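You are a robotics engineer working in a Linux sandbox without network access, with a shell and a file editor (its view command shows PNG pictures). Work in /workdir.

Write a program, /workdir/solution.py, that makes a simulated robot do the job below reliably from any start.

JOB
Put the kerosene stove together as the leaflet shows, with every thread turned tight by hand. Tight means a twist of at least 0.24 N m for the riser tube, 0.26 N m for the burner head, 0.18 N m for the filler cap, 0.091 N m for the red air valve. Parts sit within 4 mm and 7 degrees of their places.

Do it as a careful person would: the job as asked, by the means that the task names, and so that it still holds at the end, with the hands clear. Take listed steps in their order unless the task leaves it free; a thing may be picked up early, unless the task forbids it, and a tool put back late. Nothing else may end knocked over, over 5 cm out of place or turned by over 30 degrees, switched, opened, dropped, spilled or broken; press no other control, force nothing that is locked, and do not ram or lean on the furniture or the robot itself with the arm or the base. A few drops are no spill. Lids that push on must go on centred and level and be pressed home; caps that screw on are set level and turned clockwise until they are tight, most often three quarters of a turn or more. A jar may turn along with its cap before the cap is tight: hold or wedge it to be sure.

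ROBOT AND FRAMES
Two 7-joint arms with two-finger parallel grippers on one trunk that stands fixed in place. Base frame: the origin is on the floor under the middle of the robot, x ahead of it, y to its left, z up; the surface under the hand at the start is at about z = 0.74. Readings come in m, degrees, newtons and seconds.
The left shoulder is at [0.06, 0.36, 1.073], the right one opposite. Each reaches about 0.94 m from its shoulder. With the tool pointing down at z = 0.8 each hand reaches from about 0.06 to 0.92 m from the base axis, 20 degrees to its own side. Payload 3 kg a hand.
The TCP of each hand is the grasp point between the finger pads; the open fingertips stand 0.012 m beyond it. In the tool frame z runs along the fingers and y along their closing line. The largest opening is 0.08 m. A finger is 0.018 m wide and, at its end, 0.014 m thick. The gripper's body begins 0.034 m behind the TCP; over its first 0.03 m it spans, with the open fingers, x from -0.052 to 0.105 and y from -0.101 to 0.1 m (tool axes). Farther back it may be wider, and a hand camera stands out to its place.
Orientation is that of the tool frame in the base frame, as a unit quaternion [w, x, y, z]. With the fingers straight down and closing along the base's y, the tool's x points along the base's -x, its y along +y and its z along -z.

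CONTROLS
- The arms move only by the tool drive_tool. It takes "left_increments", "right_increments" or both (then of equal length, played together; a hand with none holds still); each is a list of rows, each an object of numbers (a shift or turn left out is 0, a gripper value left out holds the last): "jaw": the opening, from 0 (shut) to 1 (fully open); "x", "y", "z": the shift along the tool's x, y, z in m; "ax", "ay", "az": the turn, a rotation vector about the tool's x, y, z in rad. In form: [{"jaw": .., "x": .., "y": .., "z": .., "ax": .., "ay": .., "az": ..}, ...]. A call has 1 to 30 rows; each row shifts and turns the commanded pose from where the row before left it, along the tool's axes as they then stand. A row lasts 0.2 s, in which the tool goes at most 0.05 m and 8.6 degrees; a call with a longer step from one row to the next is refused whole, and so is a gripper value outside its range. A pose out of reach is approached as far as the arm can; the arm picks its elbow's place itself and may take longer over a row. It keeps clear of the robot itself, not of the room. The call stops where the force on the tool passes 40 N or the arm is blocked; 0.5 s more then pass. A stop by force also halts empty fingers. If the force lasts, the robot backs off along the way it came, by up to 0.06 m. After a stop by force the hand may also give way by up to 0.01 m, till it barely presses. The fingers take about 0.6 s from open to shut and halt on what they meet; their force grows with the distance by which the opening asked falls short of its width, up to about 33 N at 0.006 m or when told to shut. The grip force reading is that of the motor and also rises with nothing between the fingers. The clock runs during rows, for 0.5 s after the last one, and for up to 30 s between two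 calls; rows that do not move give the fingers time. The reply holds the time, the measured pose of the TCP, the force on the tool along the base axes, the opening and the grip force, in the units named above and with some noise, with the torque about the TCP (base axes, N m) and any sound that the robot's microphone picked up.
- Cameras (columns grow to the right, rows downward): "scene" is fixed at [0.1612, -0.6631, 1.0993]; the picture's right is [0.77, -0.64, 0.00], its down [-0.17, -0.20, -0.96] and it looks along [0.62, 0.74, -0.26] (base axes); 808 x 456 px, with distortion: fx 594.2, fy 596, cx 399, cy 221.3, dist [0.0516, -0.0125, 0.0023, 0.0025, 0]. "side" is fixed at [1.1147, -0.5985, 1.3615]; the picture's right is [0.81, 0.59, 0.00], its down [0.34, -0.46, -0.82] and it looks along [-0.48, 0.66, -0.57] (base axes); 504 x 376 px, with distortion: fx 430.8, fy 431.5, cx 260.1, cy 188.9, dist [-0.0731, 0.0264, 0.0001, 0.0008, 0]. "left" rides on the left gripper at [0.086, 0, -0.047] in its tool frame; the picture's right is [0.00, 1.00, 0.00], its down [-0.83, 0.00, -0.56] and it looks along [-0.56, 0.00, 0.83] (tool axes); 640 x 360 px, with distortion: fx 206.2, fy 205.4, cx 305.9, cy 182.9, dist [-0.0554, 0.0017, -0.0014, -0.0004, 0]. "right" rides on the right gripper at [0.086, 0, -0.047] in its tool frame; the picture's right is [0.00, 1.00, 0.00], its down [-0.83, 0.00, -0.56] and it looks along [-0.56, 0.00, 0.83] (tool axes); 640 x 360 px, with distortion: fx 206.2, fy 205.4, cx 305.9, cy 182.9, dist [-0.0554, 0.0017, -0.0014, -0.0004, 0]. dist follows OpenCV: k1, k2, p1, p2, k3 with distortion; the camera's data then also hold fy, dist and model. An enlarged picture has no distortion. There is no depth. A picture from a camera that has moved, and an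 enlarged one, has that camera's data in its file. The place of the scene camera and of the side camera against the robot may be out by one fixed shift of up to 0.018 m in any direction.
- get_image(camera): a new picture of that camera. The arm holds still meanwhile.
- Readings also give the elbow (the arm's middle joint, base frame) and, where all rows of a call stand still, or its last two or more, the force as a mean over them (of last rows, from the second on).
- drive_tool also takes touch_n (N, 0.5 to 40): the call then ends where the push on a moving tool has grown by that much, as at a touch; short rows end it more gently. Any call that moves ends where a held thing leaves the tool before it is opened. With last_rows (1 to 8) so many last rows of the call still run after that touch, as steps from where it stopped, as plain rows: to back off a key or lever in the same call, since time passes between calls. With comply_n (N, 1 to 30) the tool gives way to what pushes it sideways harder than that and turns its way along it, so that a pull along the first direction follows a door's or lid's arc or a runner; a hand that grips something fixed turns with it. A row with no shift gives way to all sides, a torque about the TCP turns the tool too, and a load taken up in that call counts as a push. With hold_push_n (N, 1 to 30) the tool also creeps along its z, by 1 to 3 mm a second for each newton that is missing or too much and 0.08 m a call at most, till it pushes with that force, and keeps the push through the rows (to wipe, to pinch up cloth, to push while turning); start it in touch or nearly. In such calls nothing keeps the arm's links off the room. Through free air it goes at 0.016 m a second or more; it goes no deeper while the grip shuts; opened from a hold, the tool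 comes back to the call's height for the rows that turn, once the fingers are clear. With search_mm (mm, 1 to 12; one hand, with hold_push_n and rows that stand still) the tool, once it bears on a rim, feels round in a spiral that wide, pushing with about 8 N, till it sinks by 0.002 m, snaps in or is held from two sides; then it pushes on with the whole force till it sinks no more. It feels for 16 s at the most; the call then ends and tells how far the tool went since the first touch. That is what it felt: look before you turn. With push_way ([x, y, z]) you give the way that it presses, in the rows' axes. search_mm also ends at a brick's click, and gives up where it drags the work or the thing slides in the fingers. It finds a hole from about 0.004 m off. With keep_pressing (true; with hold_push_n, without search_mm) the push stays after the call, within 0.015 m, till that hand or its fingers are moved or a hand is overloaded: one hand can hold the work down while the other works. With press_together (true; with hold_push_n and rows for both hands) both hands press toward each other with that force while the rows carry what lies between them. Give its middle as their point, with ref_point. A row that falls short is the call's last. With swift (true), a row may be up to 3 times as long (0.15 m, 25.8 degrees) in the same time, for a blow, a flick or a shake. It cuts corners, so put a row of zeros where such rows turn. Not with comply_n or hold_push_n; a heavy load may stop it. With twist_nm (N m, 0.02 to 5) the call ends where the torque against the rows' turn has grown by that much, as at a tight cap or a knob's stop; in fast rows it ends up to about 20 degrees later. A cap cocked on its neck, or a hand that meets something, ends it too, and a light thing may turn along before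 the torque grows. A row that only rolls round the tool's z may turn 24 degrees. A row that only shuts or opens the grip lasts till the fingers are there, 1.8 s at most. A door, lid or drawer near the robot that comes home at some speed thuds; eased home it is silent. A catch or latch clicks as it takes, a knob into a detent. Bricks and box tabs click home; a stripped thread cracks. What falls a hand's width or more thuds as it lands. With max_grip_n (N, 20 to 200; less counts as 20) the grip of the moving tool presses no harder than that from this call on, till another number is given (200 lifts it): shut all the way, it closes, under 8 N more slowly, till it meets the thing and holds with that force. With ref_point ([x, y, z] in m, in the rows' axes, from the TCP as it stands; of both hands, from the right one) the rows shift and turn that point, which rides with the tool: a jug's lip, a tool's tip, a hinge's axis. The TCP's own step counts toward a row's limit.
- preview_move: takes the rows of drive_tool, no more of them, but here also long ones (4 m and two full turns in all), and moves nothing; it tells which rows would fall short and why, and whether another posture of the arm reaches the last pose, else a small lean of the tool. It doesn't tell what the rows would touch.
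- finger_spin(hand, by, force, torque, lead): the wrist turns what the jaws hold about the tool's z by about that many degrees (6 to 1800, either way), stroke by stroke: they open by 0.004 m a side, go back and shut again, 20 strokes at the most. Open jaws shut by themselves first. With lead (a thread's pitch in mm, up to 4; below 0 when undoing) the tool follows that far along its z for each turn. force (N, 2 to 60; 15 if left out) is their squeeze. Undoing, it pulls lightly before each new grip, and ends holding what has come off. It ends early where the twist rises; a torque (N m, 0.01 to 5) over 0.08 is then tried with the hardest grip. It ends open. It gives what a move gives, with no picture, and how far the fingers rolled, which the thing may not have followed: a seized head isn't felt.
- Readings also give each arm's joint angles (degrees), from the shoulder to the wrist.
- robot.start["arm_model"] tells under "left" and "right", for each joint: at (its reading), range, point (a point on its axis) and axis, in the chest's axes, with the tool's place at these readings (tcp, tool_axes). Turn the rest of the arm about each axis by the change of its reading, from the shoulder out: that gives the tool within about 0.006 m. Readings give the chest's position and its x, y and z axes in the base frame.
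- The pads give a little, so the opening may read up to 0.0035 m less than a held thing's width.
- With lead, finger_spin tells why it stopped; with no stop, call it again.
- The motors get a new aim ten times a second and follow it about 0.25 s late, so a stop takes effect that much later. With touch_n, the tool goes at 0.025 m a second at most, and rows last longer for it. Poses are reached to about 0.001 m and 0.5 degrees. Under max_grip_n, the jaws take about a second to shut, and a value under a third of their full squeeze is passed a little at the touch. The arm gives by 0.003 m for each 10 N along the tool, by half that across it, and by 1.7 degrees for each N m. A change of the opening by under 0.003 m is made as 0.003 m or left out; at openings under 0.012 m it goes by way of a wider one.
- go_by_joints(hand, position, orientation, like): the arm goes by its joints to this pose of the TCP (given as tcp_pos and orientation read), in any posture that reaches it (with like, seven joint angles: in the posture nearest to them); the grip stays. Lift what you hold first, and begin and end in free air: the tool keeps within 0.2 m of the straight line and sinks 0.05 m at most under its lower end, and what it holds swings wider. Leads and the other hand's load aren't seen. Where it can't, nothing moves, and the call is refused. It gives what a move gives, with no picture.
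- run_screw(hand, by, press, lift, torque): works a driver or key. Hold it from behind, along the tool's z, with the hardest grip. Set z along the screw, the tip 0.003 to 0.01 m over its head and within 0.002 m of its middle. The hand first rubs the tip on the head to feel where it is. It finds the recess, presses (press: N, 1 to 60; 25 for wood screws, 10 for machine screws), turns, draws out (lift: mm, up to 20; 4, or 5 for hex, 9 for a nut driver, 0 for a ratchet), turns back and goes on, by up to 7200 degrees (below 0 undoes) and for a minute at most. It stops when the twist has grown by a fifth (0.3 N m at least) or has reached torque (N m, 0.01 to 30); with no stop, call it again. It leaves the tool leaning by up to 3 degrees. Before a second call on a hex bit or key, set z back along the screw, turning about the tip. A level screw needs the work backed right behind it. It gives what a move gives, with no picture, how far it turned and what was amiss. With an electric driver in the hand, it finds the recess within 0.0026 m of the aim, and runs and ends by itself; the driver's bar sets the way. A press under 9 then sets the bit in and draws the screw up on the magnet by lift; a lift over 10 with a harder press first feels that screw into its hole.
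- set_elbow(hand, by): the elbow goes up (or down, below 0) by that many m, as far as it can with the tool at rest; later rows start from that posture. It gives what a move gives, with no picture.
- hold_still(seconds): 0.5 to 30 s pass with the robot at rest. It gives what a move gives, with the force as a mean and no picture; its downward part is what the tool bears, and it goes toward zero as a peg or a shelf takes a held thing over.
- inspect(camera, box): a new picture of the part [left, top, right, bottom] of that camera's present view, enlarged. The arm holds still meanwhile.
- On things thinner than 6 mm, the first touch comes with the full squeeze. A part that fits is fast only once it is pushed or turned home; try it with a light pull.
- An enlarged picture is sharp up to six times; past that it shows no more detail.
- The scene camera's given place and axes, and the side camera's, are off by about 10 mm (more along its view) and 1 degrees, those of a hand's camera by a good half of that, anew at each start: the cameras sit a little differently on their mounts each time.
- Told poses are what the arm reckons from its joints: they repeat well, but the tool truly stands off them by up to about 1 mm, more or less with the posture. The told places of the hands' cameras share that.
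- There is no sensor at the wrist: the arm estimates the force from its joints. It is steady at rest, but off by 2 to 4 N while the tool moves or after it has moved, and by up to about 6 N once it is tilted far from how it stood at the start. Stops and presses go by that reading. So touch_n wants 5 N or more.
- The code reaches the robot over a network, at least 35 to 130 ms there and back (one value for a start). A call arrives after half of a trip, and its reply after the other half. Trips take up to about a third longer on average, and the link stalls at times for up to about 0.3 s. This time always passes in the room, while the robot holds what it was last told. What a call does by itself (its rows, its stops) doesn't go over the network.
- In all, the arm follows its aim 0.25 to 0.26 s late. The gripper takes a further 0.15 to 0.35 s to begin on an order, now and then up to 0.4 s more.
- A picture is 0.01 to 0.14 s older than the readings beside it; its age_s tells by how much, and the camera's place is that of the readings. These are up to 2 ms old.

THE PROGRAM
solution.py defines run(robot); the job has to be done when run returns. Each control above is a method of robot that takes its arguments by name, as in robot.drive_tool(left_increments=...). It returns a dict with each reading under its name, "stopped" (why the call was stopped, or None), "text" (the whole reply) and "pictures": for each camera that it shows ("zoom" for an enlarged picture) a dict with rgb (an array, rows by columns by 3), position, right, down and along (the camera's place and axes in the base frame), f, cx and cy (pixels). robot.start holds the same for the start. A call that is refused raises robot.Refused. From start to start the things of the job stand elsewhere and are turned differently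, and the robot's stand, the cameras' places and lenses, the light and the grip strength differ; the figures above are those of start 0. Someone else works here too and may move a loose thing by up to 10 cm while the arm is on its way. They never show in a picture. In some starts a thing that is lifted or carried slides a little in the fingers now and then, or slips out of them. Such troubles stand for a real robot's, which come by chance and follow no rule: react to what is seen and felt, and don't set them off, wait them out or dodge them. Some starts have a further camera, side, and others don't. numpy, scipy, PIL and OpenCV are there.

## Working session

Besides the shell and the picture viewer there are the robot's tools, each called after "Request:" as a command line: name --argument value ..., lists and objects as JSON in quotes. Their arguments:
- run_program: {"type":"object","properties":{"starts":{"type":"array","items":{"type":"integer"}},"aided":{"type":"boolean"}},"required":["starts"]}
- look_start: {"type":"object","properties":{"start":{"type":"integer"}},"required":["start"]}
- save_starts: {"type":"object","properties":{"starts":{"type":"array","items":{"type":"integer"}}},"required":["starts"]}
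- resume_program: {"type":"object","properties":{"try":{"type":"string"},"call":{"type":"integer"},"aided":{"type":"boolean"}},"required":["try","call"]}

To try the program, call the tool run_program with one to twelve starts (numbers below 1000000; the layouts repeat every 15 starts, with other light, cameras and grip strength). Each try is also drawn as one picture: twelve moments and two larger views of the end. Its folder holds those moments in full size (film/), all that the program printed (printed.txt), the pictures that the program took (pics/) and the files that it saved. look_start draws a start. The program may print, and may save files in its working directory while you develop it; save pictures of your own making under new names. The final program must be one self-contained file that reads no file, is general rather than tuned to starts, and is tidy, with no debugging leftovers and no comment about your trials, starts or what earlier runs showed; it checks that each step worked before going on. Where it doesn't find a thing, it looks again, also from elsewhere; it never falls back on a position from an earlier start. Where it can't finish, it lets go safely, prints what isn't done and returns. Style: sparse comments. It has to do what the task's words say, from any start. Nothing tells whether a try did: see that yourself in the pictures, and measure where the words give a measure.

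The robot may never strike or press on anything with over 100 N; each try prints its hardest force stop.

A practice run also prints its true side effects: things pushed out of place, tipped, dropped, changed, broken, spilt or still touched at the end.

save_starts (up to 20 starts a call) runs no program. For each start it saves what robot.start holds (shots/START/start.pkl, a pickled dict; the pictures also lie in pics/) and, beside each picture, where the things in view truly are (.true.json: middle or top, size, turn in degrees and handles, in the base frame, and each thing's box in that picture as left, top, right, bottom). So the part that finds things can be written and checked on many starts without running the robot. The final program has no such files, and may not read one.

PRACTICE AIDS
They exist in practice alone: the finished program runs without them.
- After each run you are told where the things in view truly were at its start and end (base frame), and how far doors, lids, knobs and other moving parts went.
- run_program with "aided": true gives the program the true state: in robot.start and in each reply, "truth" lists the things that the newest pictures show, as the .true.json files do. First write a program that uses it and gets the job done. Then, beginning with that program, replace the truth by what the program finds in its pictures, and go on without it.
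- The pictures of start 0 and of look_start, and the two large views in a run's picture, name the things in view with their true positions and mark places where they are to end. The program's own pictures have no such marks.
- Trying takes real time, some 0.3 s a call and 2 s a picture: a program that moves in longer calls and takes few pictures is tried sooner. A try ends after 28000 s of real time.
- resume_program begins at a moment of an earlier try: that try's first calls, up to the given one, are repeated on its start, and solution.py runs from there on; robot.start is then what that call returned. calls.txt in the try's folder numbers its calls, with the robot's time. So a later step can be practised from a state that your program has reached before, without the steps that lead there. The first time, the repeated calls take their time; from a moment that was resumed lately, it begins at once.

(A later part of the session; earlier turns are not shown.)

```bash
cd /workdir && cat src/i_cell.py
```

```text
# ---------------------------------------------------------------- looking, taking and carrying

LOOKOUTS = [  # hand, place of the tool, yaw and pitch in degrees
    ('left', (0.70, 0.40, 1.09), 0, -10), ('left', (0.68, 0.13, 1.09), 0, -10),
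    ('right', (0.68, -0.13, 1.09), 0, -10), ('right', (0.70, -0.40, 1.09), 0, -10),
    ('right', (0.80, -0.28, 1.06), 90, -10), ('right', (0.74, -0.06, 1.07), 180, -20), ('right', (0.58, -0.25, 1.0), 0, -10),
    ('right', (0.72, -0.55, 1.04), 0, 0), ('right', (0.72, -0.05, 1.06), 60, 0),
    ('left', (0.80, 0.28, 1.06), -90, -10), ('left', (0.74, 0.06, 1.07), 180, -20), ('left', (0.58, 0.25, 1.0), 0, -10),
    ('left', (0.72, 0.58, 1.04), 0, 0), ('left', (0.72, 0.05, 1.06), -60, 0),
]


class Cell:
    """Both arms and the table. One arm works at a time, the other one waits beside the robot."""

    def __init__(self, robot):
        self.world = World()
        readings = dict(robot.start)
        self.arms = {side: Arm(robot, readings, side) for side in ('left', 'right')}
        self.out = set(self.arms.values())
        self.arm = self.arms['left']
        self.unseen = set()  # things that were looked for from everywhere in vain
        self.held = None  # the thing in the working hand
        self.grasp, self.grip, self.width = None, EYE, 0.0  # the planned grasp, the thing's pose in the tool, the opening

    def use(self, arm):
        for other in self.out - {arm}:
            self.arm = other
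            self.park()
        self.arm = arm
        self.out.add(arm)

    def park(self):
        goal = pose([0.36, 0.55 * np.sign(self.arm.chain.shoulder[1]), 1.08], aimed(0))
        self.travel(self.arm.chain.solve([goal])[0][0])
        self.out.discard(self.arm)

    def travel(self, q):
        arm = self.arm
        load = apply(self.grip, self.held.model.cloud) if self.held else np.zeros((1, 3))
        for stop in route(arm, q, Relief(self.world.cloud(self.held)), load):
            end = arm.chain.forward(stop[None])[0][0]
            if end[2, 3] < arm.T[2, 3] - 0.015:
                self.sink(end)
            start = arm.q
            count = int(np.ceil(np.abs((stop - start) * [1, 1, 1, 1, 1, 1, 0.25]).max() / (40 * DEG) - 0.005))
            postures = np.linspace(start, stop, count + 1)[1:]
            for posture, T in zip(postures, arm.chain.forward(postures)[0]):
                if self.held:
                    self.check(arm.trace(posture))
                    dbg('traced', (arm.q - posture) / DEG, (arm.T - T)[:3, 3] / MM)  #D
                if not self.held or np.abs(arm.q - posture).max() > 3 * DEG or norm((arm.T - T)[:3, 3]) > 4 * MM:
                    self.check(arm.go(T, posture))

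    def sink(self, goal):
        """Goes down slowly enough to stop at a touch."""
        stopped = self.arm.move(goal, 0.01, touch_n=12)
        if stopped and 'force' in stopped:
            self.arm.move(shifted(self.arm.T, EZ * 0.04), 0.01)
            self.check(stopped)
        self.check(None)

    def reach(self, goal, near):
        """Travels to the pose or, at the end of the arm's reach, nearly there; in a posture like `near`."""
        inward = unit((self.arm.chain.shoulder - goal[:3, 3]) * [1, 1, 0])
        goals = np.array([shifted(goal, inward * d * MM) for d in (0, 4, 8, 15, 25)])
        q, ok = self.arm.chain.follow(goals, np.tile(near, (len(goals), 1)))
        if not ok.any():
            raise Mishap('a pose is out of reach')
        self.travel(q[ok.argmax()])

    def loosened(self):
        return self.held and self.arm.opening < self.width - min(4 * MM, self.width / 2)

    def check(self, stopped):
        thing = self.held
        if self.loosened():
            self.arm.drive(pause(4))
            self.width = self.arm.opening
            dbg('slipped', thing.name, self.width / MM)  #D
            if self.width > 1.2 * MM:
                raise Slip(f'the {thing.name} has turned in the fingers')
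            self.held, thing.dropped = None, True
            self.world.forget(thing)
            raise Slip(f'the {thing.name} slipped out of the fingers')
        if stopped:
            raise Bump(f'the arm was stopped: {stopped}')

    def move(self, goal, length=0.03, **options):
        self.check(self.arm.move(goal, length, **options))

    def picture(self, points=None, margin=0.0):
        self.arm.rest()
        view = self.arm.picture(points, margin)
        self.check(None)
        if self.held:
            self.held.T = view.tool @ self.grip
        return view

    def portrait(self, thing, margin=6 * MM):
        return self.picture(apply(thing.T, thing.model.corners), margin)

    def glance(self):
        """Takes a whole picture, forgets what is no longer where it was and names what is new."""
        world, view = self.world, self.picture()
        if world.leaflet.T is None or len(world.leaflet_views) < 4:
            world.find_leaflet(view)
        table = 1 - grown(view.likeness('table') < 0.3, 1)
        for thing in world.known(self.held, world.leaflet, *world.legs):
            if not thing.base and norm(thing.middle - view.eye) < 0.42 and not thing.missed_at(thing.middle):
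                points = sample(view, thing.model, thing.T, 100)[0]
                seen = view.inside(view.project(points)) & ~hidden(points, view.eye, world.solids(thing) + view.blinds)
                bare = 0.75 if thing.model.radius < 0.05 else 0.25
                if seen.sum() > max(0.5 * len(seen), 10) and lookup(view, table, points[seen]).mean() > bare:
                    dbg('gone', thing.name, view=(view, [(thing.model, thing.T)], []))  #D
                    world.refute(thing)
        self.find_legs()
        tried = []
        while world.doubtful() and len(tried) < 25:
            blob = next((b for b in world.blobs(view) if all(norm(b.mean(0) - p) > 6 * MM for p in tried)), None)
            if blob is None:
                break
            tried.append(blob.mean(0))
            thing = world.learn(self.picture(blob, 0.015 + 0.15 * norm(np.ptp(blob, axis=0))), blob)
            dbg('blob', blob.mean(0)[:2] / MM, len(blob), thing and (thing.name, round(thing.certainty, 2), thing.middle / MM, round(np.arccos(thing.T[2, 2]) / DEG)))  #D
            if thing in world.legs:  # the blob may be only a piece of it
                self.measure(thing, self.portrait(thing, 0.06))
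            elif thing and thing.T[2, 2] < -0.9:
                self.measure(thing, self.portrait(thing, 0.015))
        return view

    def find_legs(self):
        """Looks for missing legs in their holes in the block."""
        world = self.world
        for leg, slot in zip(world.legs, SLOTS):
            if leg.local is None and world.block.T is not None and self.arm.sees(world.block.middle):
                leg.base, leg.local = world.block, slot
                if not self.measure(leg, self.portrait(leg, 0.02), 0.35):
                    world.forget(leg)

    def tour(self, lookouts):
        """Takes a hand to one lookout after another, as long as it is asked to."""
        for side, place, yaw, pitch in lookouts:
            arm = self.arms[side]
            q, ok = arm.chain.solve([pose(place, aimed(yaw * DEG, pitch * DEG))])
            if ok[0] and (arm is self.arm or not self.held):
                self.use(arm)
                self.travel(q[0])
                if not self.held and arm.opening < 0.07:
                    arm.jaw(FULL_OPENING)
                yield self.glance()

    def nearest_lookouts(self):
        return sorted(LOOKOUTS, key=lambda lookout: lookout[0] != self.arm.side)

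    def survey(self, wanted, at_least=0):
        """Looks at the table from one place after another until all is found. Only the wanted things have to be."""
        found = lambda: all(t.T is not None for t in wanted) and self.unseen.issuperset(self.world.missing())
        if not at_least and found():
            return
        for k, _ in enumerate(self.tour(LOOKOUTS if at_least else self.nearest_lookouts()), 1):
            if k >= at_least and found():
                return
        for thing in self.world.missing():
            if thing not in (*self.unseen, *self.world.things[:3]) and not self.held:
                self.hunt(thing)
        self.unseen = set(self.world.missing())
        for thing in wanted:
            if thing.T is None:
                raise Mishap(f'the {thing.name} is not to be seen')

    def hunt(self, part):
        """Looks for a part that may lean or lie on something: by the stove, by the block and at what is unexplained."""
        world, part.dropped = self.world, True
        for whole in self.tour(self.nearest_lookouts()):
            places = [np.concatenate([apply(t.T, t.model.corners) for t in world.group(big)])
                      for big in (world.tank, world.block) if big.T is not None]
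            places += [b for b in world.blobs(whole) if any(norm(b.mean(0) - a.chain.shoulder) < 1 for a in self.arms.values())][:3]
            for points in places:
                if part.T is None and self.arm.sees(points.mean(0)):
                    view = self.picture(points, 0.01 + 0.6 * part.model.radius)
                    T, edges = world.explore(view, part, tumbled(view, part.model, points[:, 2].max()), view.size / 2)
                    if edges > 0.33:
                        part.T = T
                        with contextlib.suppress(Mishap):
                            self.look_at(apply(T, part.model.corners), part)
                        if not self.measure(part, self.portrait(part, 0.015), 0.33):
                            world.forget(part)
                        break
            if part.T is not None:
                return

    def look_at(self, points, *skip):
        """Takes an empty hand to where its camera has a clear view of the points."""
        relief, others = Relief(self.world.cloud()), self.world.solids(*skip)
        tools = np.array([pose(points.mean(0) + EZ * height - bearing(a) * back, aimed(a))
                          for height, back in ((0.09, 0), (0.14, 0), (0.21, 0), (0.16, 0.17)) for a in TURNS])
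        costs = [3 * hidden(points, apply(T, MOUNT[:3, 3]), others).mean() + 5 * np.abs(T[:3, 3] - points.mean(0)).sum() for T in tools]
        costs += np.where(relief.hand_gap(tools, FULL_OPENING, 3) > 0, 0, np.inf) + 0.5 * (tools[:, :3, 0] @ self.arm.T[:3, 0] > 0.7)
        options = []
        for arm in self.arms.values():
            q, ok = arm.chain.solve(tools)
            total = np.where(ok & (relief.forearm_gap(arm.chain.forearm(q)) > 0), costs + arm.chain.strain(q), np.inf)
            options.append(Transfer(total.min() + 0.3 * (arm is not self.arm), arm, pick=q[total.argmin()]))
        best = cheapest(options)
        if not best:
            raise Mishap('there is no place to look from')
        self.use(best.arm)
        self.travel(best.pick)
        self.arm.jaw(FULL_OPENING)

    def measure(self, thing, view, least=0.22):
        """Fits a thing that stands by itself to a close picture. False if it is not there."""
        others, model = self.world.solids(thing), thing.model
        tilt = 0.02 if thing in (self.world.tank, *self.world.legs) else 0.004 if thing.upright else 0.015
        guesses = [turned(thing.T, EZ * a * DEG, thing.middle) for a in ((0, -3, 3) if model.folds or not thing.upright else (0,))]
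        guesses = leaning(thing.T) if thing.base is self.world.block else thing.rolled(guesses)
        slack = [6 * MM, 6 * MM, 1 * MM, tilt, tilt, 0.1]
        T, edges = locate([view], model, guesses, [7 * MM, 7 * MM, 0], slack, others)
        fits = [(T, edges)]
        if thing.dropped and not thing.base:
            fits.append(self.world.explore(view, thing, [thing.T], [0.012 / view.pixel_size(thing.middle)] * 2))
        if (thing.dropped or not thing.upright) and not thing.base and thing.lookalikes():
            fits.append(locate([view], model, thing.lookalikes(), [0.012, 0.012, 0], slack, others))
        evidence = [edges * np.sqrt(len(outline(view, model, T, others)[0])) for T, edges in fits]
        len(fits) > 1 and dbg('rivals', [round(e, 2) for _, e in fits], np.array(evidence))  #D
        T, edges = fits[np.argmax(np.r_[1.12 * evidence[0], evidence[1:]])]
        colours = colour_fit(view, model, T, others)[1]
        dbg('measure', thing.name, round(edges, 2), round(colours, 2), (apply(T, model.centre) - thing.middle) / MM, T[:3, 3] / MM, view=(view, [(model, T)], others))  #D
        if edges < least or colours < (0.3 if edges < 0.55 else 0.15):
            return False
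        thing.T = spun_like(T, thing.T) if not model.folds or model is VALVE and abs(T[2, 2]) < 0.5 else T
        thing.certainty = max(thing.certainty, edges + 0.5 * colours + 0.6)
        return True

    def look_again(self, thing):
        if not self.measure(thing, self.portrait(thing, 10 * MM + 0.4 * thing.model.radius * thing.dropped)):
            base = thing.base
            self.world.refute(thing)
            self.world.forget(base or thing)
            raise Mishap(f'the {thing.name} is not where it should be')

    def take(self, thing, transfer):
        """Looks at the thing from close by and grips it."""
        arm, grasp, world = transfer.arm, transfer.grasp, self.world
        dbg('take', thing.name, arm.side, round(transfer.cost, 2), 'pitch', round(grasp.pitch / DEG), grasp.G[:3, 3] / MM, 'lean', round(np.arccos(-(transfer.source @ grasp.G)[2, 2]) / DEG), round(np.arccos(-(transfer.goal @ grasp.G)[2, 2]) / DEG), 'goal', transfer.goal[:3, 3] / MM, round(np.arccos(transfer.goal[2, 2]) / DEG))  #D
        self.use(arm)
        self.unseen.discard(thing)
        thing.T = transfer.source
        goal = thing.T @ grasp.G
        with thing.trying(arm, grasp):
            self.reach(shifted(goal, backing(goal) * STAND_OFF), transfer.pick)
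        arm.jaw(ajar(grasp.width))
        before = {t: t.middle for t in world.known()}
        self.glance()
        if any(t.T is None or norm(t.middle - p) > 0.012 for t, p in before.items()):
            raise Mishap('something on the table has moved')
        self.look_again(thing)
        if norm(thing.middle - before[thing]) > 0.02 or angle_between(thing.T[:3, 2], transfer.source[:3, 2]) > 20 * DEG:
            raise Mishap(f'the {thing.name} lies otherwise than it seemed to')
        goal = thing.T @ grasp.G
        with thing.trying(arm, grasp):
            self.close_on(thing, grasp, shifted(goal, EZ * max(-over_table(goal, arm.opening), 0)))
        thing.attach(None)
        self.held, self.grasp, self.width = thing, grasp, arm.opening
        self.grip = inv(arm.T) @ thing.T
        self.grip = shifted(self.grip, -EY * (self.grip @ grasp.G @ lift(PAD_MIDDLE))[1, 3])

    def close_on(self, thing, grasp, goal):
        arm, near = self.arm, shifted(goal, backing(goal) * 0.028)
        self.move(near, 0.02)
        arm.settle(near, 0.8 * MM)
        arm.move(goal, 4 * MM, touch_n=7)
        dbg('at grasp', (arm.T - goal)[:3, 3] / MM, arm.read('ft_force'))  #D
        if norm((arm.T - goal)[:3, 3]) > 3 * MM:
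            arm.move(shifted(goal, backing(goal) * STAND_OFF))
            raise Mishap(f'the fingers met something beside the {thing.name}')
        arm.settle(goal, 0.6 * MM)
        if thing.model is VALVE and over_table(goal, arm.opening) < 4 * MM:
            self.feel_table()
        arm.jaw(0)
        dbg('gripped', round(arm.opening / MM, 1), round(grasp.width / MM, 1), arm.read('grip_force'), arm.read('ft_force'))  #D
        if not -4 * MM < arm.opening - grasp.width < 2.5 * MM:
            self.let_go(grasp.width)
            raise Mishap(f'the grip on the {thing.name} failed')

    def feel_table(self):
        """Brings the fingertips down to just over the table."""
        arm = self.arm
        arm.move(shifted(arm.T, -EZ * (over_table(arm.T, arm.opening) + 4.5 * MM)), 0.5 * MM, touch_n=5)
        arm.drive(pause(2))
        dbg('table', round(over_table(arm.T, arm.opening) / MM + 1, 1), arm.read('ft_force'))  #D

    def withdraw(self, way):
        """Draws the held thing away from where it stood; lets go of it if it is caught there."""
        arm = self.arm
        self.move(shifted(arm.T, unit(way) * 2 * MM))
        stopped = arm.move(shifted(arm.T, way), 5 * MM, touch_n=11)
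        self.check(None)
        if stopped and 'force' in stopped:
            thing = self.held
            arm.move(shifted(arm.T, -way), 2 * MM, touch_n=11)
            self.let_go(self.grasp.width)
            self.world.forget(thing)
            raise Mishap(f'the {thing.name} is caught')

    def pick_up(self, thing, transfer):
        """Takes a part and lifts it the freest way."""
        in_block = thing.base is self.world.block
        self.take(thing, transfer)
        if in_block:  # a leaning leg would jam and take the block along
            self.move(turned(self.arm.T, swing(thing.T[:3, 2], EZ), apply(thing.T, 0.01 * EZ)), 5 * MM)
        ways = [EZ] + [unit(EZ + bearing(a) * out) for out in (0.5, 1) for a in TURNS[::3]] * thing.dropped
        tree, points = cKDTree(self.world.cloud(thing)), apply(thing.T, thing.model.cloud)
        room = lambda way: sum(min(tree.query(points + way * d)[0].min(), 8 * MM) for d in (0.01, 0.02, 0.03, 0.04))
        self.withdraw(0.04 * max(ways, key=room))

    def let_go(self, width, way=None):
        arm = self.arm
        if self.held:
            self.held.T, self.held = arm.T @ self.grip, None
        arm.jaw(min(width + 4 * MM, FULL_OPENING))
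        arm.jaw(ajar(width))
        arm.move(shifted(arm.T, (backing(arm.T) if way is None else way) * STAND_OFF), 0.015)

    def measure_grip(self):
        """Fits the held thing to a picture: it may have slid in the fingers."""
        thing, model = self.held, self.held.model
        thing.T = self.arm.T @ self.grip
        views = [self.portrait(thing, 8 * MM)]
        if model is LEG:
            views.append(self.picture(apply(thing.T, [0 * EZ, 0.02 * EZ]), 0.015))
        others, tool = self.world.solids(thing), views[0].tool
        slack, pads = [2 * MM, 0.5 * MM, 2 * MM, 0.01, 0.03, 0.01], apply(tool, EZ * PAD_MIDDLE)
        if model is VALVE:  # too small to tell its distance by its size
            T, edges = locate(views, model, thing.rolled([thing.T]), [3 * MM, 0, 0], [*slack[:2], 0.06 * MM, *slack[3:]], others, tool[:3, :3])
        else:
            T, edges = locate(views, model, [thing.T], [2 * MM, 0, 2 * MM], slack, others, tool[:3, :3])
        swung = [turned(thing.T, tool[:3, 1] * a, pads) for a in np.arange(-8, 9) * min(4 * DEG, 2.5 * MM / model.radius)]
        far, far_edges = locate(views, model, thing.rolled(swung), [9 * MM, 0, 9 * MM], slack, others, tool[:3, :3])
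        near_edges = edges  #D
        if far_edges > edges + 0.06:
            T, edges = far, far_edges
        if edges < 0.3:
            view = self.picture([pads], norm(apply(thing.T, model.corners) - pads).max())
            swung = [turned(thing.T, tool[:3, 1] * a, pads) for a in np.arange(-120, 121, 3) * DEG]
            far, far_edges = explore(view, model, swung, [0.012 / view.pixel_size(pads)] * 2, others)
            dbg('swung?', round(edges, 2), round(far_edges, 2), view=(view, [(model, far)], others))  #D
            T, edges = (far, far_edges) if far_edges > max(edges + 0.1, 0.35) else (T, edges)
        T = spun_like(T, thing.T) if model is VALVE else T
        grip = inv(tool) @ T
        dbg('in hand', thing.name, round(near_edges, 2), round(far_edges, 2), (grip - self.grip)[:3, 3] / MM, rotvec(grip[:3, :3] @ self.grip[:3, :3].T) / DEG, view=(views[0], [(model, T)], others))  #D
        if edges < 0.2:
            raise Mishap(f'the {thing.name} is not to be made out in the hand')
        thing.T, self.grip = T, grip

    def set_down(self, goal, near):
        """Carries the held thing to a pose on the table and leaves it there."""
        arm, thing = self.arm, self.held
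        self.reach(shifted(goal @ inv(self.grip), EZ * 0.03), near)
        with contextlib.suppress(Mishap):
            self.measure_grip()
        self.check(None)
        goal = goal @ inv(self.grip)
        lowest = min(apply(goal @ self.grip, thing.model.cloud)[:, 2].min() - TABLE, over_table(goal, ajar(self.width)))
        self.move(shifted(goal, EZ * (5 * MM - lowest)), 0.01)
        arm.move(shifted(goal, EZ * (-1.5 * MM - lowest)), 1.5 * MM, touch_n=5)
        dbg('set down', round((arm.T - goal)[2, 3] / MM + lowest / MM, 1), arm.read('ft_force'))  #D
        self.let_go(self.grasp.width)
        rest = min(thing.rests, key=lambda T: abs(np.arccos(T[2, 2]) - np.arccos(thing.T[2, 2])))
        up = unit(thing.T[2, :3] * [1, 1, 0] if abs(rest[2, 2]) < 0.99 else EX) * norm(rest[2, :2]) + EZ * rest[2, 2]
        T = turned(thing.T, swing(thing.T[:3, :3] @ up, EZ), thing.T[:3, 3])
        thing.T = pose([*T[:2, 3], TABLE + rest[2, 3]], T[:3, :3])
        self.look_again(thing)

    def onto(self, seat):
        """The tool's pose that takes the held part onto the seat with the least turn."""
        part = self.held
        R = rot(swing(part.T[:3, 2], seat[:3, 2])) @ part.T[:3, :3]
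        if part is self.world.ring:
            R = R @ rot(EZ * wrap(heading(R.T @ seat[:3, 0]), 2 * np.pi / 3))
        return pose(seat[:3, 3], R) @ inv(self.grip)

    def insert(self, step, goal, retried=False):
        """Puts the held part on its seat, or on the start of its thread. False if it doesn't go there."""
        arm, axis, foot = self.arm, (goal @ self.grip)[:3, 2], self.grip[:3, 3]
        way, half = (-axis @ goal[:3, :3]).tolist(), (step.depth - step.travel) / 2
        short = lambda: apply(arm.T - goal, foot) @ axis
        above = shifted(goal, axis * (2 * half + 3 * MM))
        self.move(above, 0.01, about=foot)
        arm.settle(above, 0.25 * MM, foot)
        dbg('above', apply(arm.T - above, foot) / MM, arm.read('ft_force'))  #D
        if step.part is self.world.valve:  # a push would tip it out of the grip on its wings
            arm.move(shifted(goal, axis * MM), 0.5 * MM, touch_n=5, wait=2)
            dbg('inserted', round(short() / MM, 1), apply(arm.T - goal, foot) / MM, arm.read('ft_force'))  #D
            return self.loosened() or short() < (3.2 if retried else 1.9) * MM
        arm.move(shifted(goal, -axis * 6 * MM), 1.2 * MM, touch_n=7)
        arm.drive(pause(3))
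        dbg('inserted', round(short() / MM, 1), apply(arm.T - goal, foot) / MM, arm.read('ft_force'))  #D
        if short() > (5 if step.part is self.world.strainer else 2.5) * MM and not self.loosened():
            arm.drive(pause(2), hold_push_n=10, search_mm=3, push_way=way)
            dbg('searched', round(short() / MM, 1), apply(arm.T - goal, foot) / MM, arm.read('ft_force'), arm.readings['text'].split('clock')[0])  #D
        if 2 * MM < short() < half and not step.travel and step.part is not self.world.strainer:
            arm.drive(pause(6), hold_push_n=20, push_way=way)
            arm.drive(pause(2), hold_push_n=3, push_way=way)
            dbg('pressed', round(short() / MM, 1), arm.read('ft_force'))  #D
        return self.loosened() or -3.5 * MM < short() < half

    def drag(self, thing, transfer):
        """Moves the tank or the block just over the table's top."""
        arm, clearance = transfer.arm, (3 if thing is self.world.tank else 1) * MM
        self.take(thing, transfer)
        try:
            for up in [shifted(arm.T, EZ * (clearance + thing.sunk))] * 3:
                self.move(up, 2 * MM, wait=2)
            dbg('lifted', (arm.T - up)[2, 3] / MM, arm.read('ft_force'))  #D
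            goal = transfer.goal @ inv(self.grip)
            self.move(shifted(goal, EZ * clearance), 5 * MM, turn=2 * DEG, touch_n=18)
            dbg('dragged', (arm.T - goal)[:3, 3] / MM, arm.read('ft_force'))  #D
        finally:
            if self.held:
                arm.move(shifted(arm.T, -EZ * (clearance + 3 * MM)), 1.5 * MM, touch_n=12)
                self.let_go(transfer.grasp.width)
                thing.T = levelled(thing.T)
        self.look_again(thing)
```

```bash
cd /workdir && cat src/j_order.py
```

```text
# ---------------------------------------------------------------- making room

# seat: the part's pose on the tank; depth: how far it goes on or in; travel: how much of that a thread takes;
# twist: the torque that the thread has to stand: more than counts as tight, less than turns the tank along
Step = collections.namedtuple('Step', 'part seat depth travel twist', defaults=[0.0, 0.0])
NOWHERE = np.zeros((0, 3))


def leaflet_steps(w):
    return [
        Step(w.strainer, NECK @ lift(-14 * MM), 14 * MM),
        Step(w.filler_cap, NECK @ lift(-11.2 * MM), 20 * MM, 4.6 * MM, 0.26),
        Step(w.valve, NECK @ lift(12.8 * MM), 8 * MM, 2.8 * MM, 0.2),
        Step(w.plunger, PUMP @ lift(-32 * MM), 32 * MM),
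        Step(w.riser, BOSS, 11 * MM, 4.9 * MM, 0.28),
        Step(w.cup, BOSS @ lift(26.2 * MM), 15 * MM),
        Step(w.burner, BOSS @ lift(29.1 * MM), 12 * MM, 3.8 * MM, 0.3),
        Step(w.inner_cap, BOSS @ lift(79.1 * MM), 10 * MM),
        Step(w.outer_cap, BOSS @ lift(73.1 * MM), 21 * MM),
        Step(w.guard, BOSS @ lift(62.1 * MM), 38 * MM),
        *(Step(leg, socket @ lift(-28 * MM), 28 * MM) for leg, socket in zip(w.legs, SOCKETS)),
        Step(w.ring, lift(201.5 * MM), 9 * MM),
    ]


def levelled(T):
    return pose([*T[:2, 3], TABLE]) @ spin(heading(T[:3, 0]))


class Workshop(Cell):
    """Brings parts within reach, and moves aside what is in the hand's way."""

    def __init__(self, robot):
        super().__init__(robot)
        self.steps = {step.part: step for step in leaflet_steps(self.world)}
        self.block_home = None
        self.fetched = collections.Counter()  # how often each part was to be fetched from behind the tank
        self.pushes = []  # where a part lay, and the way in which it was pushed

    def seat(self, step):
        if self.world.tank.T is None:
            raise Mishap('the tank has moved')
        return self.world.tank.T @ step.seat

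    def seat_site(self, step, relief):
        seat = self.seat(step) @ lift(step.travel)
        return Site([seat @ spin(a) for a in TURNS[::8 if step.part is self.world.ring else 1]], relief, seat[:3, 2], lean=95 * DEG)

    def foreseen(self, part, *skip):
        """The relief as it will be when the part's turn comes."""
        earlier = list(itertools.takewhile(lambda t: t is not part, self.steps))
        stove = [apply(self.seat(self.steps[t]), t.model.cloud) for t in earlier]
        return Relief(np.concatenate([self.world.cloud(part, *earlier, *skip), *stove]))

    def pick(self, part, relief, goal=None, aside=np.zeros(3)):
        return cheapest(transfers(self.arms.values(), part, Site(spun(part, aside), relief), goal))

    def shut_in(self, part, *ignored):
        """Whether the stove will keep the hands from the part, should either stand a little off its measured place."""
        relief = self.foreseen(part, *ignored)
        asides = [np.zeros(3)] if part.base else [bearing(a * DEG) * 0.012 for a in (0, 120, 240)]
        return not all(self.pick(part, relief, aside=aside) for aside in asides)

    def spots(self, thing, room, count=12):
        """Free places on the table, the handiest first."""
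        world, radius = self.world, thing.model.radius
        cloud = np.r_[world.cloud(thing), room[room[:, 2] < TABLE + 2 * radius + 0.03], self.block_way()]
        points = grid([0.2, 0.6, 0], 0.015) + [0.72, 0, TABLE]
        gap, tall_gap = (cKDTree(c[:, :2]).query(points[:, :2])[0] for c in (cloud, cloud[cloud[:, 2] > TABLE + 0.05]))
        inset = world.inset(points) - radius
        far = np.sort([np.maximum(norm(points[:, :2] - a.chain.shoulder[:2]) - 0.73, 0) for a in self.arms.values()], 0)
        cost = (3 * np.maximum(0.05 + radius - gap, 0) + 1.5 * np.maximum(0.14 - tall_gap, 0) + 3 * np.maximum(0.05 - inset, 0)
                + 3 * far[0] + 0.25 * np.minimum(far[1], 0.15) + 0.15 * norm(points - thing.middle))
        cost[(gap < radius + 0.012) | (inset < 0.015)] = np.inf
        for _ in range(count):
            if np.isfinite(cost.min()):
                yield points[cost.argmin()]
                cost[norm(points - points[cost.argmin()]) < 0.06] = np.inf

    def relay(self, part, room=NOWHERE):
        """Puts the part elsewhere on the table, as well placed for its step as can be."""
        arms, now, later = self.arms.values(), Relief(self.world.cloud(part)), self.foreseen(part)
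        source, seat = Site(spun(part), now), self.seat_site(self.steps[part], later)
        options = []
        for spot, rest in itertools.product(self.spots(part, room), part.rests):
            tipping = part.model.tipping if rest[2, 2] > 0.99 else 45 * DEG
            if rest[2, 2] < min(part.T[2, 2], 0) - 0.3 or tipping < 5 * DEG:
                continue
            onward = np.array([t.cost for t in transfers(arms, part, Site(resting(part, rest, spot), later), seat)])
            alike = len(onward) if rest[2, 2] > 0.99 and not part.model.folds else 2
            onward = np.minimum(onward.reshape(-1, alike).min(1).repeat(alike), 12 - 2 * rest[2, 2])
            tilts = [t for t in np.array([0, 10, -10, 20, -20]) * DEG
                     if not t or abs(t) < tipping / 2 and abs(rest[2, 2] - part.T[2, 2]) > 0.2]
            goal = Site([T for t in tilts for T in resting(part, rest, spot, t)], now,
                        costs=np.concatenate([onward + 3 * abs(t) for t in tilts]))
            options.append(cheapest(transfers(arms, part, source, goal)))
            if sum(bool(o) and o.cost < 9 for o in options) >= 3:
                break
        transfer = cheapest(options)
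        if not transfer:
            raise Cornered(f'there is no place to put the {part.name}')
        self.pick_up(part, transfer)
        self.set_down(transfer.goal, transfer.place)

    def put_away(self):
        """Lays what the hand holds on the table."""
        part, grasp = self.held, self.grasp._replace(G=inv(self.grip))
        relief, spots = Relief(self.world.cloud(part)), list(self.spots(part, NOWHERE, 6))
        for drop, tilt in itertools.product(np.array([0, 5, 15, 30]) * MM, np.array([0, 10, -10, 20, -20, 35, -35]) * DEG):
            rests = [r for r in part.rests if r[2, 2] < 0.99 or part.model.tipping > max(2 * abs(tilt), 5 * DEG)]
            poses = [T for spot in spots for rest in rests for T in resting(part, rest, spot + EZ * drop, tilt)]
            if poses:
                costs, q = Site(poses, relief, costs=np.array([1 - T[2, 2] for T in poses])).rate(self.arm, [grasp])
                if np.isfinite(costs.min()):
                    return self.set_down(poses[costs.argmin()], q[0, costs.argmin()])
        raise Mishap(f'there is no place to put the {part.name}')

    def make_way(self, part, room=NOWHERE, depth=0, plan=None):
        """Moves aside whatever keeps the hands from the part, and keeps it out of `room` too.
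        `plan`: finds the transfer to make way for, given the obstacles; by default the part's being taken."""
        world, plan = self.world, plan or (lambda cloud: self.pick(part, Relief(cloud)))
        if plan(world.cloud(part)):
            return
        small = sorted((t for t in world.known(part) if t in self.steps and not t.base), key=lambda t: -norm(t.middle - part.middle))
        big = [world.block] + [world.tank] * (not world.guard.fitted)
        blockers = [t for t in big + small if t in world.known(part, part.base) and norm(t.middle - part.middle) < 0.45]
        pick = lambda ignored: plan(world.cloud(part, *world.group(*ignored)))
        transfer = depth < 2 and pick(blockers)
        if not transfer:
            raise Cornered(f'the {part.name} cannot be reached')
        for thing in list(blockers):
            harder = pick([t for t in blockers if t is not thing])
            if harder:
                transfer = harder
                blockers.remove(thing)
        dbg('make way', part.name, [t.name for t in blockers])  #D
        room = np.r_[room, room_for(transfer)]
        for thing in reversed(blockers):
            if thing in big:
                self.shift(thing, room, part)
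            else:
                self.make_way(thing, room, depth + 1)
                self.relay(thing, room)

    def pushed_in_vain(self, part, way):
        return any(norm(place - part.middle) < 0.012 and unit(way) @ unit(other) > 0.6 for place, other in self.pushes)

    def plan_push(self, part, cloud):
        """How shut fingers best push the part into the open; the source and the goal are the tool's poses."""
        world, model = self.world, part.model
        relief, whole = Relief(cloud), Relief(np.r_[cloud, apply(part.T, model.cloud)])
        tree, tall = cKDTree(cloud), cKDTree(cloud[cloud[:, 2] > TABLE + 0.05, :2])
        outline, pushes = cKDTree(apply(part.T, model.cloud) * [1, 1, 0]), []
        for point, way in itertools.product(underside(outline.data), map(bearing, TURNS)):
            if outline.query(point - 0.02 * way)[0] > 0.015 and not self.pushed_in_vain(part, way):
                poses = pushed(part, point, 0.06 * way)
                end = apply(poses[-1], sparse(model))
                if world.inset(end).min() > 0.02 and not scrapes(tree, poses, model):
                    far = min(norm(end[:, :2] - a.chain.shoulder[:2]).mean() for a in self.arms.values())
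                    pushes.append((2 * max(far - 0.75, 0) - np.minimum(tall.query(end[:, :2])[0], 0.13).mean(), point, way))
        hands = np.array([pose(R=aimed(a, pitch * DEG)) for a in TURNS for pitch in (0, 25, -25, -40, -50)])
        hands = shifted(hands, (MM - part.sunk - over_table(hands, 0))[:, None] * EZ - hands[:, :3, 2] * [8 * MM, 8 * MM, 0])
        for _, point, way in sorted(pushes, key=lambda p: p[0]):
            tools = shifted(hands, point - 0.026 * way)
            for ahead, heights in ((0, whole), (0.025, relief), (0.05, relief), (0.075, relief)):
                tools = tools[heights.hand_gap(shifted(tools, ahead * way), 0) > 0] if len(tools) else tools
            options = []
            for arm in self.arms.values() if len(tools) else ():
                costs, q = Site(tools, whole, costs=1 + tools[:, 2, 2]).rate(arm, [FIST])
                ends = shifted(tools, 0.075 * way)
                q_end, ok = arm.chain.follow(ends, q[0], 8)
                options += [Transfer(costs[0, k], arm, FIST, tools[k], ends[k], q[0, k], q_end[k]) for k in np.flatnonzero(ok)]
            if cheapest(options):
                return cheapest(options)
        return None

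    def push(self, part, plan):
        dbg('nudge', plan.arm.side, plan.source[:3, 3] / MM, plan.goal[:3, 3] / MM, round(np.arccos(-plan.source[2, 2]) / DEG))  #D
        arm, back = plan.arm, backing(plan.source)
        self.use(arm)
        arm.jaw(0)
        self.pushes.append((part.middle, (plan.goal - plan.source)[:3, 3]))
        self.reach(shifted(plan.source, back * STAND_OFF), plan.pick)
        if not arm.move(plan.source, 5 * MM, touch_n=7):
            arm.move(plan.goal, 4 * MM, touch_n=8)
            arm.move(shifted(arm.T, 0.15 * (plan.source - arm.T)[:3, 3]), 4 * MM)
        arm.move(shifted(arm.T, back * STAND_OFF), 0.01)

    def sweeps(self, part, cloud):
        """The ways to sweep the part nearer, as transfers of a leg; of the one in the hand, if there is one."""
        relief, whole, tree = Relief(cloud), Relief(np.r_[cloud, apply(part.T, part.model.cloud)]), cKDTree(cloud)
        far = lambda point: max(min(norm(point[:2] - a.chain.shoulder[:2]) for a in self.arms.values()), 0.8)
        ways, merits, out = [], [], []
        for way in strokes_past(part):
            gain = far(part.middle) - far(apply(way[-1] @ inv(way[0]), part.middle))
            if gain > 0.02 and relief.gaps(way, LEG.cloud, [0]).min() > 0 and not scrapes(tree, way @ inv(way[0]) @ part.T, part.model):
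                ways.append(way)
                overlap = (part.middle - way[0, :3, 3]) @ way[0, :3, 2]
                merits.append(50 * gain + 25 * overlap - 3 * (overlap < 8 * MM) - 5 * self.pushed_in_vain(part, (way[-1] - way[0])[:3, 3]))
        if not ways:
            return []
        sites = [Site([way[k] for way in ways], heights) for k, heights in ((0, whole), (4, relief), (8, relief))]
        some = [self.grasp._replace(G=inv(self.grip))] if self.held else [
            g for g in shortlist(self.world.legs[0], sites[0]) if not g.kind[0] and 25 * DEG < g.pitch < 55 * DEG and abs(g.G[0, 3]) < 6 * MM]
        for arm in [self.arm] if self.held else self.arms.values():
            costs, q = map(np.array, zip(*(site.rate(arm, some) for site in sites)))
            costs = np.where(np.abs(np.diff(q, axis=0)).max((0, 3)) < 60 * DEG, costs.max(0), np.inf) - merits
            out += [Transfer(costs[g, k] + some[g].cost, arm, some[g], ways[k][0], ways[k][-1], q[0, g, k], q[-1, g, k])
                    for g, k in np.argwhere(np.isfinite(costs))]
        return out

    def pick_rake(self, leg, sweeps):
        """The cheapest way to take the leg for one of the sweeps."""
        poses = np.array(spun(leg))
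        in_line = np.abs(poses[:, :3, 0] @ self.world.block.T[:3, 0]) > 0.98  # the legs would hide one another
        site, options = Site(poses, Relief(self.world.cloud(leg)), costs=2.0 * in_line), []
        for sweep in sweeps:
            (costs,), (q,) = site.rate(sweep.arm, [sweep.grasp])
            k = costs.argmin()
            options.append(Transfer(sweep.cost + costs[k], sweep.arm, sweep.grasp, site.poses[k], sweep.source, q[k], sweep.pick))
        return cheapest(options)

    def rake(self, part):
        """Draws a part that lies beyond reach nearer with one of the legs."""
        world, patch = self.world, round_patch(0.1) + part.middle
        legs = [leg for leg in world.legs if leg.base is world.block]
        if legs:
            self.make_way(part, patch, plan=lambda cloud: cheapest(self.sweeps(part, cloud)))
            for last in (False, True):
                sweeps = self.sweeps(part, world.cloud(part))
                picks = {leg: self.pick_rake(leg, sweeps) or NO_TRANSFER for leg in legs}
                leg = min(legs, key=lambda leg: picks[leg].cost)
                if picks[leg] is not NO_TRANSFER:
                    return self.sweep(part, leg, picks[leg])
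                if sweeps and not last:
                    self.shift(world.block, np.r_[patch, room_for(cheapest(sweeps))], part, toward=cheapest(sweeps).arm)
        raise Cornered(f'the {part.name} cannot be reached')

    def sweep(self, part, leg, pick):
        """Takes the leg out of the block, sweeps the part nearer with it and stands it in its hole again."""
        arm, world = pick.arm, self.world
        self.pick_up(leg, pick)
        self.measure_grip()
        hole, over_hole = pose([*leg.T[:2, 3], TABLE + SLOTS[0][2, 3]]), arm.q
        plan = cheapest(self.sweeps(part, world.cloud(part, leg)))
        if plan:
            dbg('sweep', part.name, part.middle / MM, arm.side, round(plan.cost, 1), plan.source[:3, 3] / MM, plan.goal[:3, 3] / MM, round(heading(-plan.source[:3, 2]) / DEG), round(heading(-plan.goal[:3, 2]) / DEG))  #D
            self.reach(shifted(plan.source @ inv(self.grip), EZ * 0.04), plan.pick)
            self.measure_grip()
            foot, (start, end) = self.grip[:3, 3], [plan.source, plan.goal] @ inv(self.grip)
            self.move(start, 5 * MM, touch_n=8)
            dbg('rake down', apply(arm.T - start, foot) / MM, arm.read('ft_force'))  #D
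            self.pushes.append((part.middle, (plan.goal - plan.source)[:3, 3]))
            arm.move(end, 4 * MM, about=foot, touch_n=8)
            dbg('swept', apply(arm.T - end, foot) / MM, arm.read('ft_force'))  #D
            part.T = arm.T @ inv(start) @ part.T
            self.move(between(arm.T, start, 10)[1], 4 * MM)
            self.move(shifted(arm.T, EZ * 0.04), 0.01)
        self.travel(over_hole)
        self.measure_grip()
        if not self.insert(Step(leg, hole, HOLE_DEPTH), self.onto(hole)):
            self.withdraw(0.04 * EZ)
            raise Mishap(f'{leg.name} does not go back into the block')
        self.let_go(pick.grasp.width, EZ)
        leg.attach(world.block)

    def dislodge(self, part):
        """Pushes the part if it can, else rakes it, else clears room for a push."""
        world, plan = self.world, functools.partial(self.plan_push, part)
        if not plan(world.cloud(part)):
            with contextlib.suppress(Cornered):
                return self.rake(part)
            self.make_way(part, round_patch(0.1) + part.middle, plan=plan)
        push = plan(world.cloud(part))
        if push:
            self.push(part, push)

    def nudge(self, part):
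        """Moves a part that no grasp gets at into the open."""
        self.look_at(apply(part.T, part.model.corners), part)
        self.look_again(part)
        try:
            self.dislodge(part)
        finally:
            part.dropped = True
            self.world.forget(part)

    @contextlib.contextmanager
    def nudging(self, part):
        try:
            yield
        except Cornered as mishap:
            print(f'Mishap: {mishap}.')
            self.survey([part])
            self.nudge(part)

    def unfit(self, poses):
        """How far each of the tank's poses is from one in which it stands firm with its threads and sockets in reach."""
        points = np.array([T[:3, 3] for T in (BOSS, NECK, PUMP @ lift(0.03), *SOCKETS)])
        points = points @ poses[:, :3, :3].transpose(0, 2, 1) + poses[:, None, :3, 3]
        far = np.min([norm(points[..., :2] - a.chain.shoulder[:2]) for a in self.arms.values()], 0)
        beyond = far - [0.775, 0.775, 0.81, 0.85, 0.85, 0.85]
        return np.maximum(beyond.max(1), (0.012 - self.world.inset(points[:, 3:])).max(1))

    def block_way(self, points=BLOCK.cloud):
        """What the block, or points that go with it, pass on its way home."""
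        if self.block_home is None or self.world.block.T is None:
            return NOWHERE
        return underside(np.concatenate([apply(T, points) for T in between(self.world.block.T, self.block_home, 8)]))

    def shift(self, thing, room=NOWHERE, spare=None, home=None, toward=None):
        """Drags the tank or the block out of `room`, or home. Parts in its way are moved first, except the one to spare.
        `toward`: an arm that is to reach the legs."""
        self.survey([thing, self.world.block])
        world, group, start = self.world, self.world.group(thing), levelled(thing.T)
        around, reach, turns = (start, 0.3, (0, -15, 15, -35, 35)) if home is None else (home, 0.016, (0, -8, 8))
        handle = world.handle if thing is world.tank else None
        turns = turns[:1] if handle else turns  # a turn might undo its thread
        goals = np.concatenate([shifted([around @ spin(a * DEG)] * len(shifts), shifts)
                                for shifts in [grid([0.7 * reach, reach, 0], min(reach, 0.015))] for a in turns])
        costs = norm((goals - around)[:, :3, 3]) + 0.06 * norm((goals - around)[:, :3, 0])
        if home is None:
            costs[costs < 0.02] = np.inf
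        if thing is world.tank:
            costs += 0.6 * np.abs(goals[:, 1, 3]) + 1.5 * np.maximum(0.15 - world.inset(goals[:, :3, 3]), 0)
            legs = apply(world.block.T if self.block_home is None else self.block_home, [T[:3, 3] for T in SLOTS])
            costs += 0.3 * (cKDTree(legs[:, :2]).query((goals @ NECK)[:, :2, 3])[0] < PALM_SWEEP + 0.015)
            costs[self.unfit(goals) > -0.01] = np.inf
            room = np.r_[room, self.block_way()]
        else:
            costs += 4 * np.maximum(0.02 - np.min([world.inset(goals @ [x, 0, 0, 1]) for x in (-0.1, 0.1)], 0), 0)
            if toward:
                costs[norm((goals @ SLOTS[0])[:, :2, 3] - toward.chain.shoulder[:2]) > 0.87] = np.inf
        body = np.concatenate([apply(start @ inv(thing.T) @ t.T, t.model.cloud) for t in group])
        shape, tree = Relief(body), cKDTree(body)

        def hits(poses, points, berth):
            points = np.maximum(points, [-np.inf, -np.inf, TABLE + BERTHS[berth] + MM])
            return shape.gaps(start @ inv(poses), points, [berth])[0] < 0 if len(points) else np.zeros(len(poses), bool)

        def brushes(way):
            return spare is not None and spare not in group and scrapes(tree, start @ inv(way) @ spare.T, spare.model)

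        loose = [t for t in world.known(spare) if t in self.steps and not t.base]
        fixed, feet = underside(world.cloud(*group, *loose, spare)), [underside(apply(t.T, t.model.cloud)) for t in loose]
        usable = np.flatnonzero(np.isfinite(costs))
        usable = usable[~hits(goals[usable], np.r_[room, fixed], 4 if home is None else 2)]
        options = []
        for k in usable[costs[usable].argsort()][:900:1 + len(usable) // 900]:
            way = between(start, goals[k], int(norm(apply(goals[k] - start, thing.model.corners)).max() / 0.01) + 1)
            if not hits(way[1:], fixed, 2).any() and not brushes(way):
                met = [t for t, foot in zip(loose, feet) if hits(way[1:], foot, 2).any() or hits(way[-1:], foot, 4).any()]
                options.append((costs[k] + 0.2 * len(met), k, way, met))
        for _, k, way, met in sorted(options, key=lambda o: o[:2])[:120:3]:
            met += [world.cup] * (handle is world.riser and world.cup.fitted)
            relief = Relief(world.cloud(*group, *met))
            source = Site([thing.T], Relief(world.cloud(thing, handle, *met)))
            transfer = cheapest(transfers(self.arms.values(), thing, source, Site(way[-1:], relief)))
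            if transfer and relief.hand_gap(way @ transfer.grasp.G, transfer.grasp.width + 2 * MM).min() > -MM:
                break
        else:
            raise Cornered(f'the {thing.name} cannot be moved aside')
        dbg('shift', thing.name, start[:2, 3] / MM, way[-1][:2, 3] / MM, round(heading((inv(start) @ way[-1])[:3, 0]) / DEG), [t.name for t in met])  #D
        swept = underside(np.concatenate([apply(T, thing.model.cloud) for T in way]))
        for part in met:
            self.make_way(part, np.r_[room, swept], 1)
            self.relay(part, np.r_[room, swept])
        if thing is world.block and self.block_home is None:
            self.block_home = start
        self.drag(thing, transfer)

    def return_block(self):
        world, block, tank = self.world, self.world.block, self.world.tank
        if self.block_home is None:
            return
        self.survey([block, tank])
        astray = inv(self.block_home) @ block.T
        if norm(astray[:2, 3]) > 0.035 or abs(heading(astray[:3, 0])) > 20 * DEG:
            try:
                self.shift(block, home=self.block_home)
            except Cornered:
                hand = self.block_way(apply(block.grasps[0].G, np.concatenate(hand_points(FULL_OPENING))))
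                if world.guard.fitted or Relief(apply(tank.T, world.stove().cloud)).gaps(EYE[None], hand, [3]) > 0:
                    raise
                self.shift(tank, hand)
                self.shift(block, home=self.block_home)

    def study_tank(self):
        tank = self.world.tank
        self.survey([tank])
        self.look_at(apply(tank.T, [T[:3, 3] for T in (NECK, PUMP, BOSS)]), tank)
        self.look_again(tank)
        T, edges = best_third(self.portrait(tank), TANK, tank.T, [2 * MM] * 3 + [0.02] * 3, self.world.solids(tank))
        dbg('study', round(edges, 2), round(heading((inv(tank.T) @ T)[:3, 0]) / DEG), T[:3, 3] / MM, round(np.arccos(T[2, 2]) / DEG, 1))  #D
        tank.T = T

    def prepare(self):
        """While the tank is still bare: stands it within reach, and fetches the parts that the stove would shut in."""
        world = self.world
        self.study_tank()
        for _ in range(14):
            self.survey([world.tank])
            loose = [t for t in world.known() if t in self.steps]
            part = next((t for t in loose if self.fetched[t] < 3 and self.shut_in(t, world.block, *loose)), None)
            if self.unfit(world.tank.T[None])[0] > 0 or not world.tank.T[2, 2] > np.cos(2.5 * DEG):
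                self.shift(world.tank)
            elif part:
                self.fetched[part] += 1
                with self.nudging(part):
                    self.make_way(part)
                    self.relay(part)
                self.return_block()
            else:
                return
```

```bash
cd /workdir && ls runs | tail; ls runs/041* | head -40; du -sh runs; df -h /workdir | tail -1
```

```text
042_start137
042_start138
042_start139
042_start140
042_start141
042_start142
042_start143
042_start144
042_start146
042_start147
runs/041_start125:
calls.txt
film.png
printed.txt
solution.py

runs/041_start126:
calls.txt
film.png
printed.txt
solution.py

runs/041_start127:
calls.txt
film.png
printed.txt
solution.py

runs/041_start128:
calls.txt
film.png
printed.txt
solution.py

runs/041_start129:
calls.txt
film.png
printed.txt
solution.py

runs/041_start130:
calls.txt
film.png
printed.txt
solution.py

runs/041_start131:
calls.txt
film.png
printed.txt
15G	runs
/dev/vda        252G   16G   66G  20% /
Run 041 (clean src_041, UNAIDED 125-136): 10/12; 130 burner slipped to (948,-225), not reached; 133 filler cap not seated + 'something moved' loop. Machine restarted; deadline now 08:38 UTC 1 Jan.
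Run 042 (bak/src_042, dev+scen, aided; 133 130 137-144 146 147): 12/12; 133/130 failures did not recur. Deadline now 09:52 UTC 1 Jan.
```

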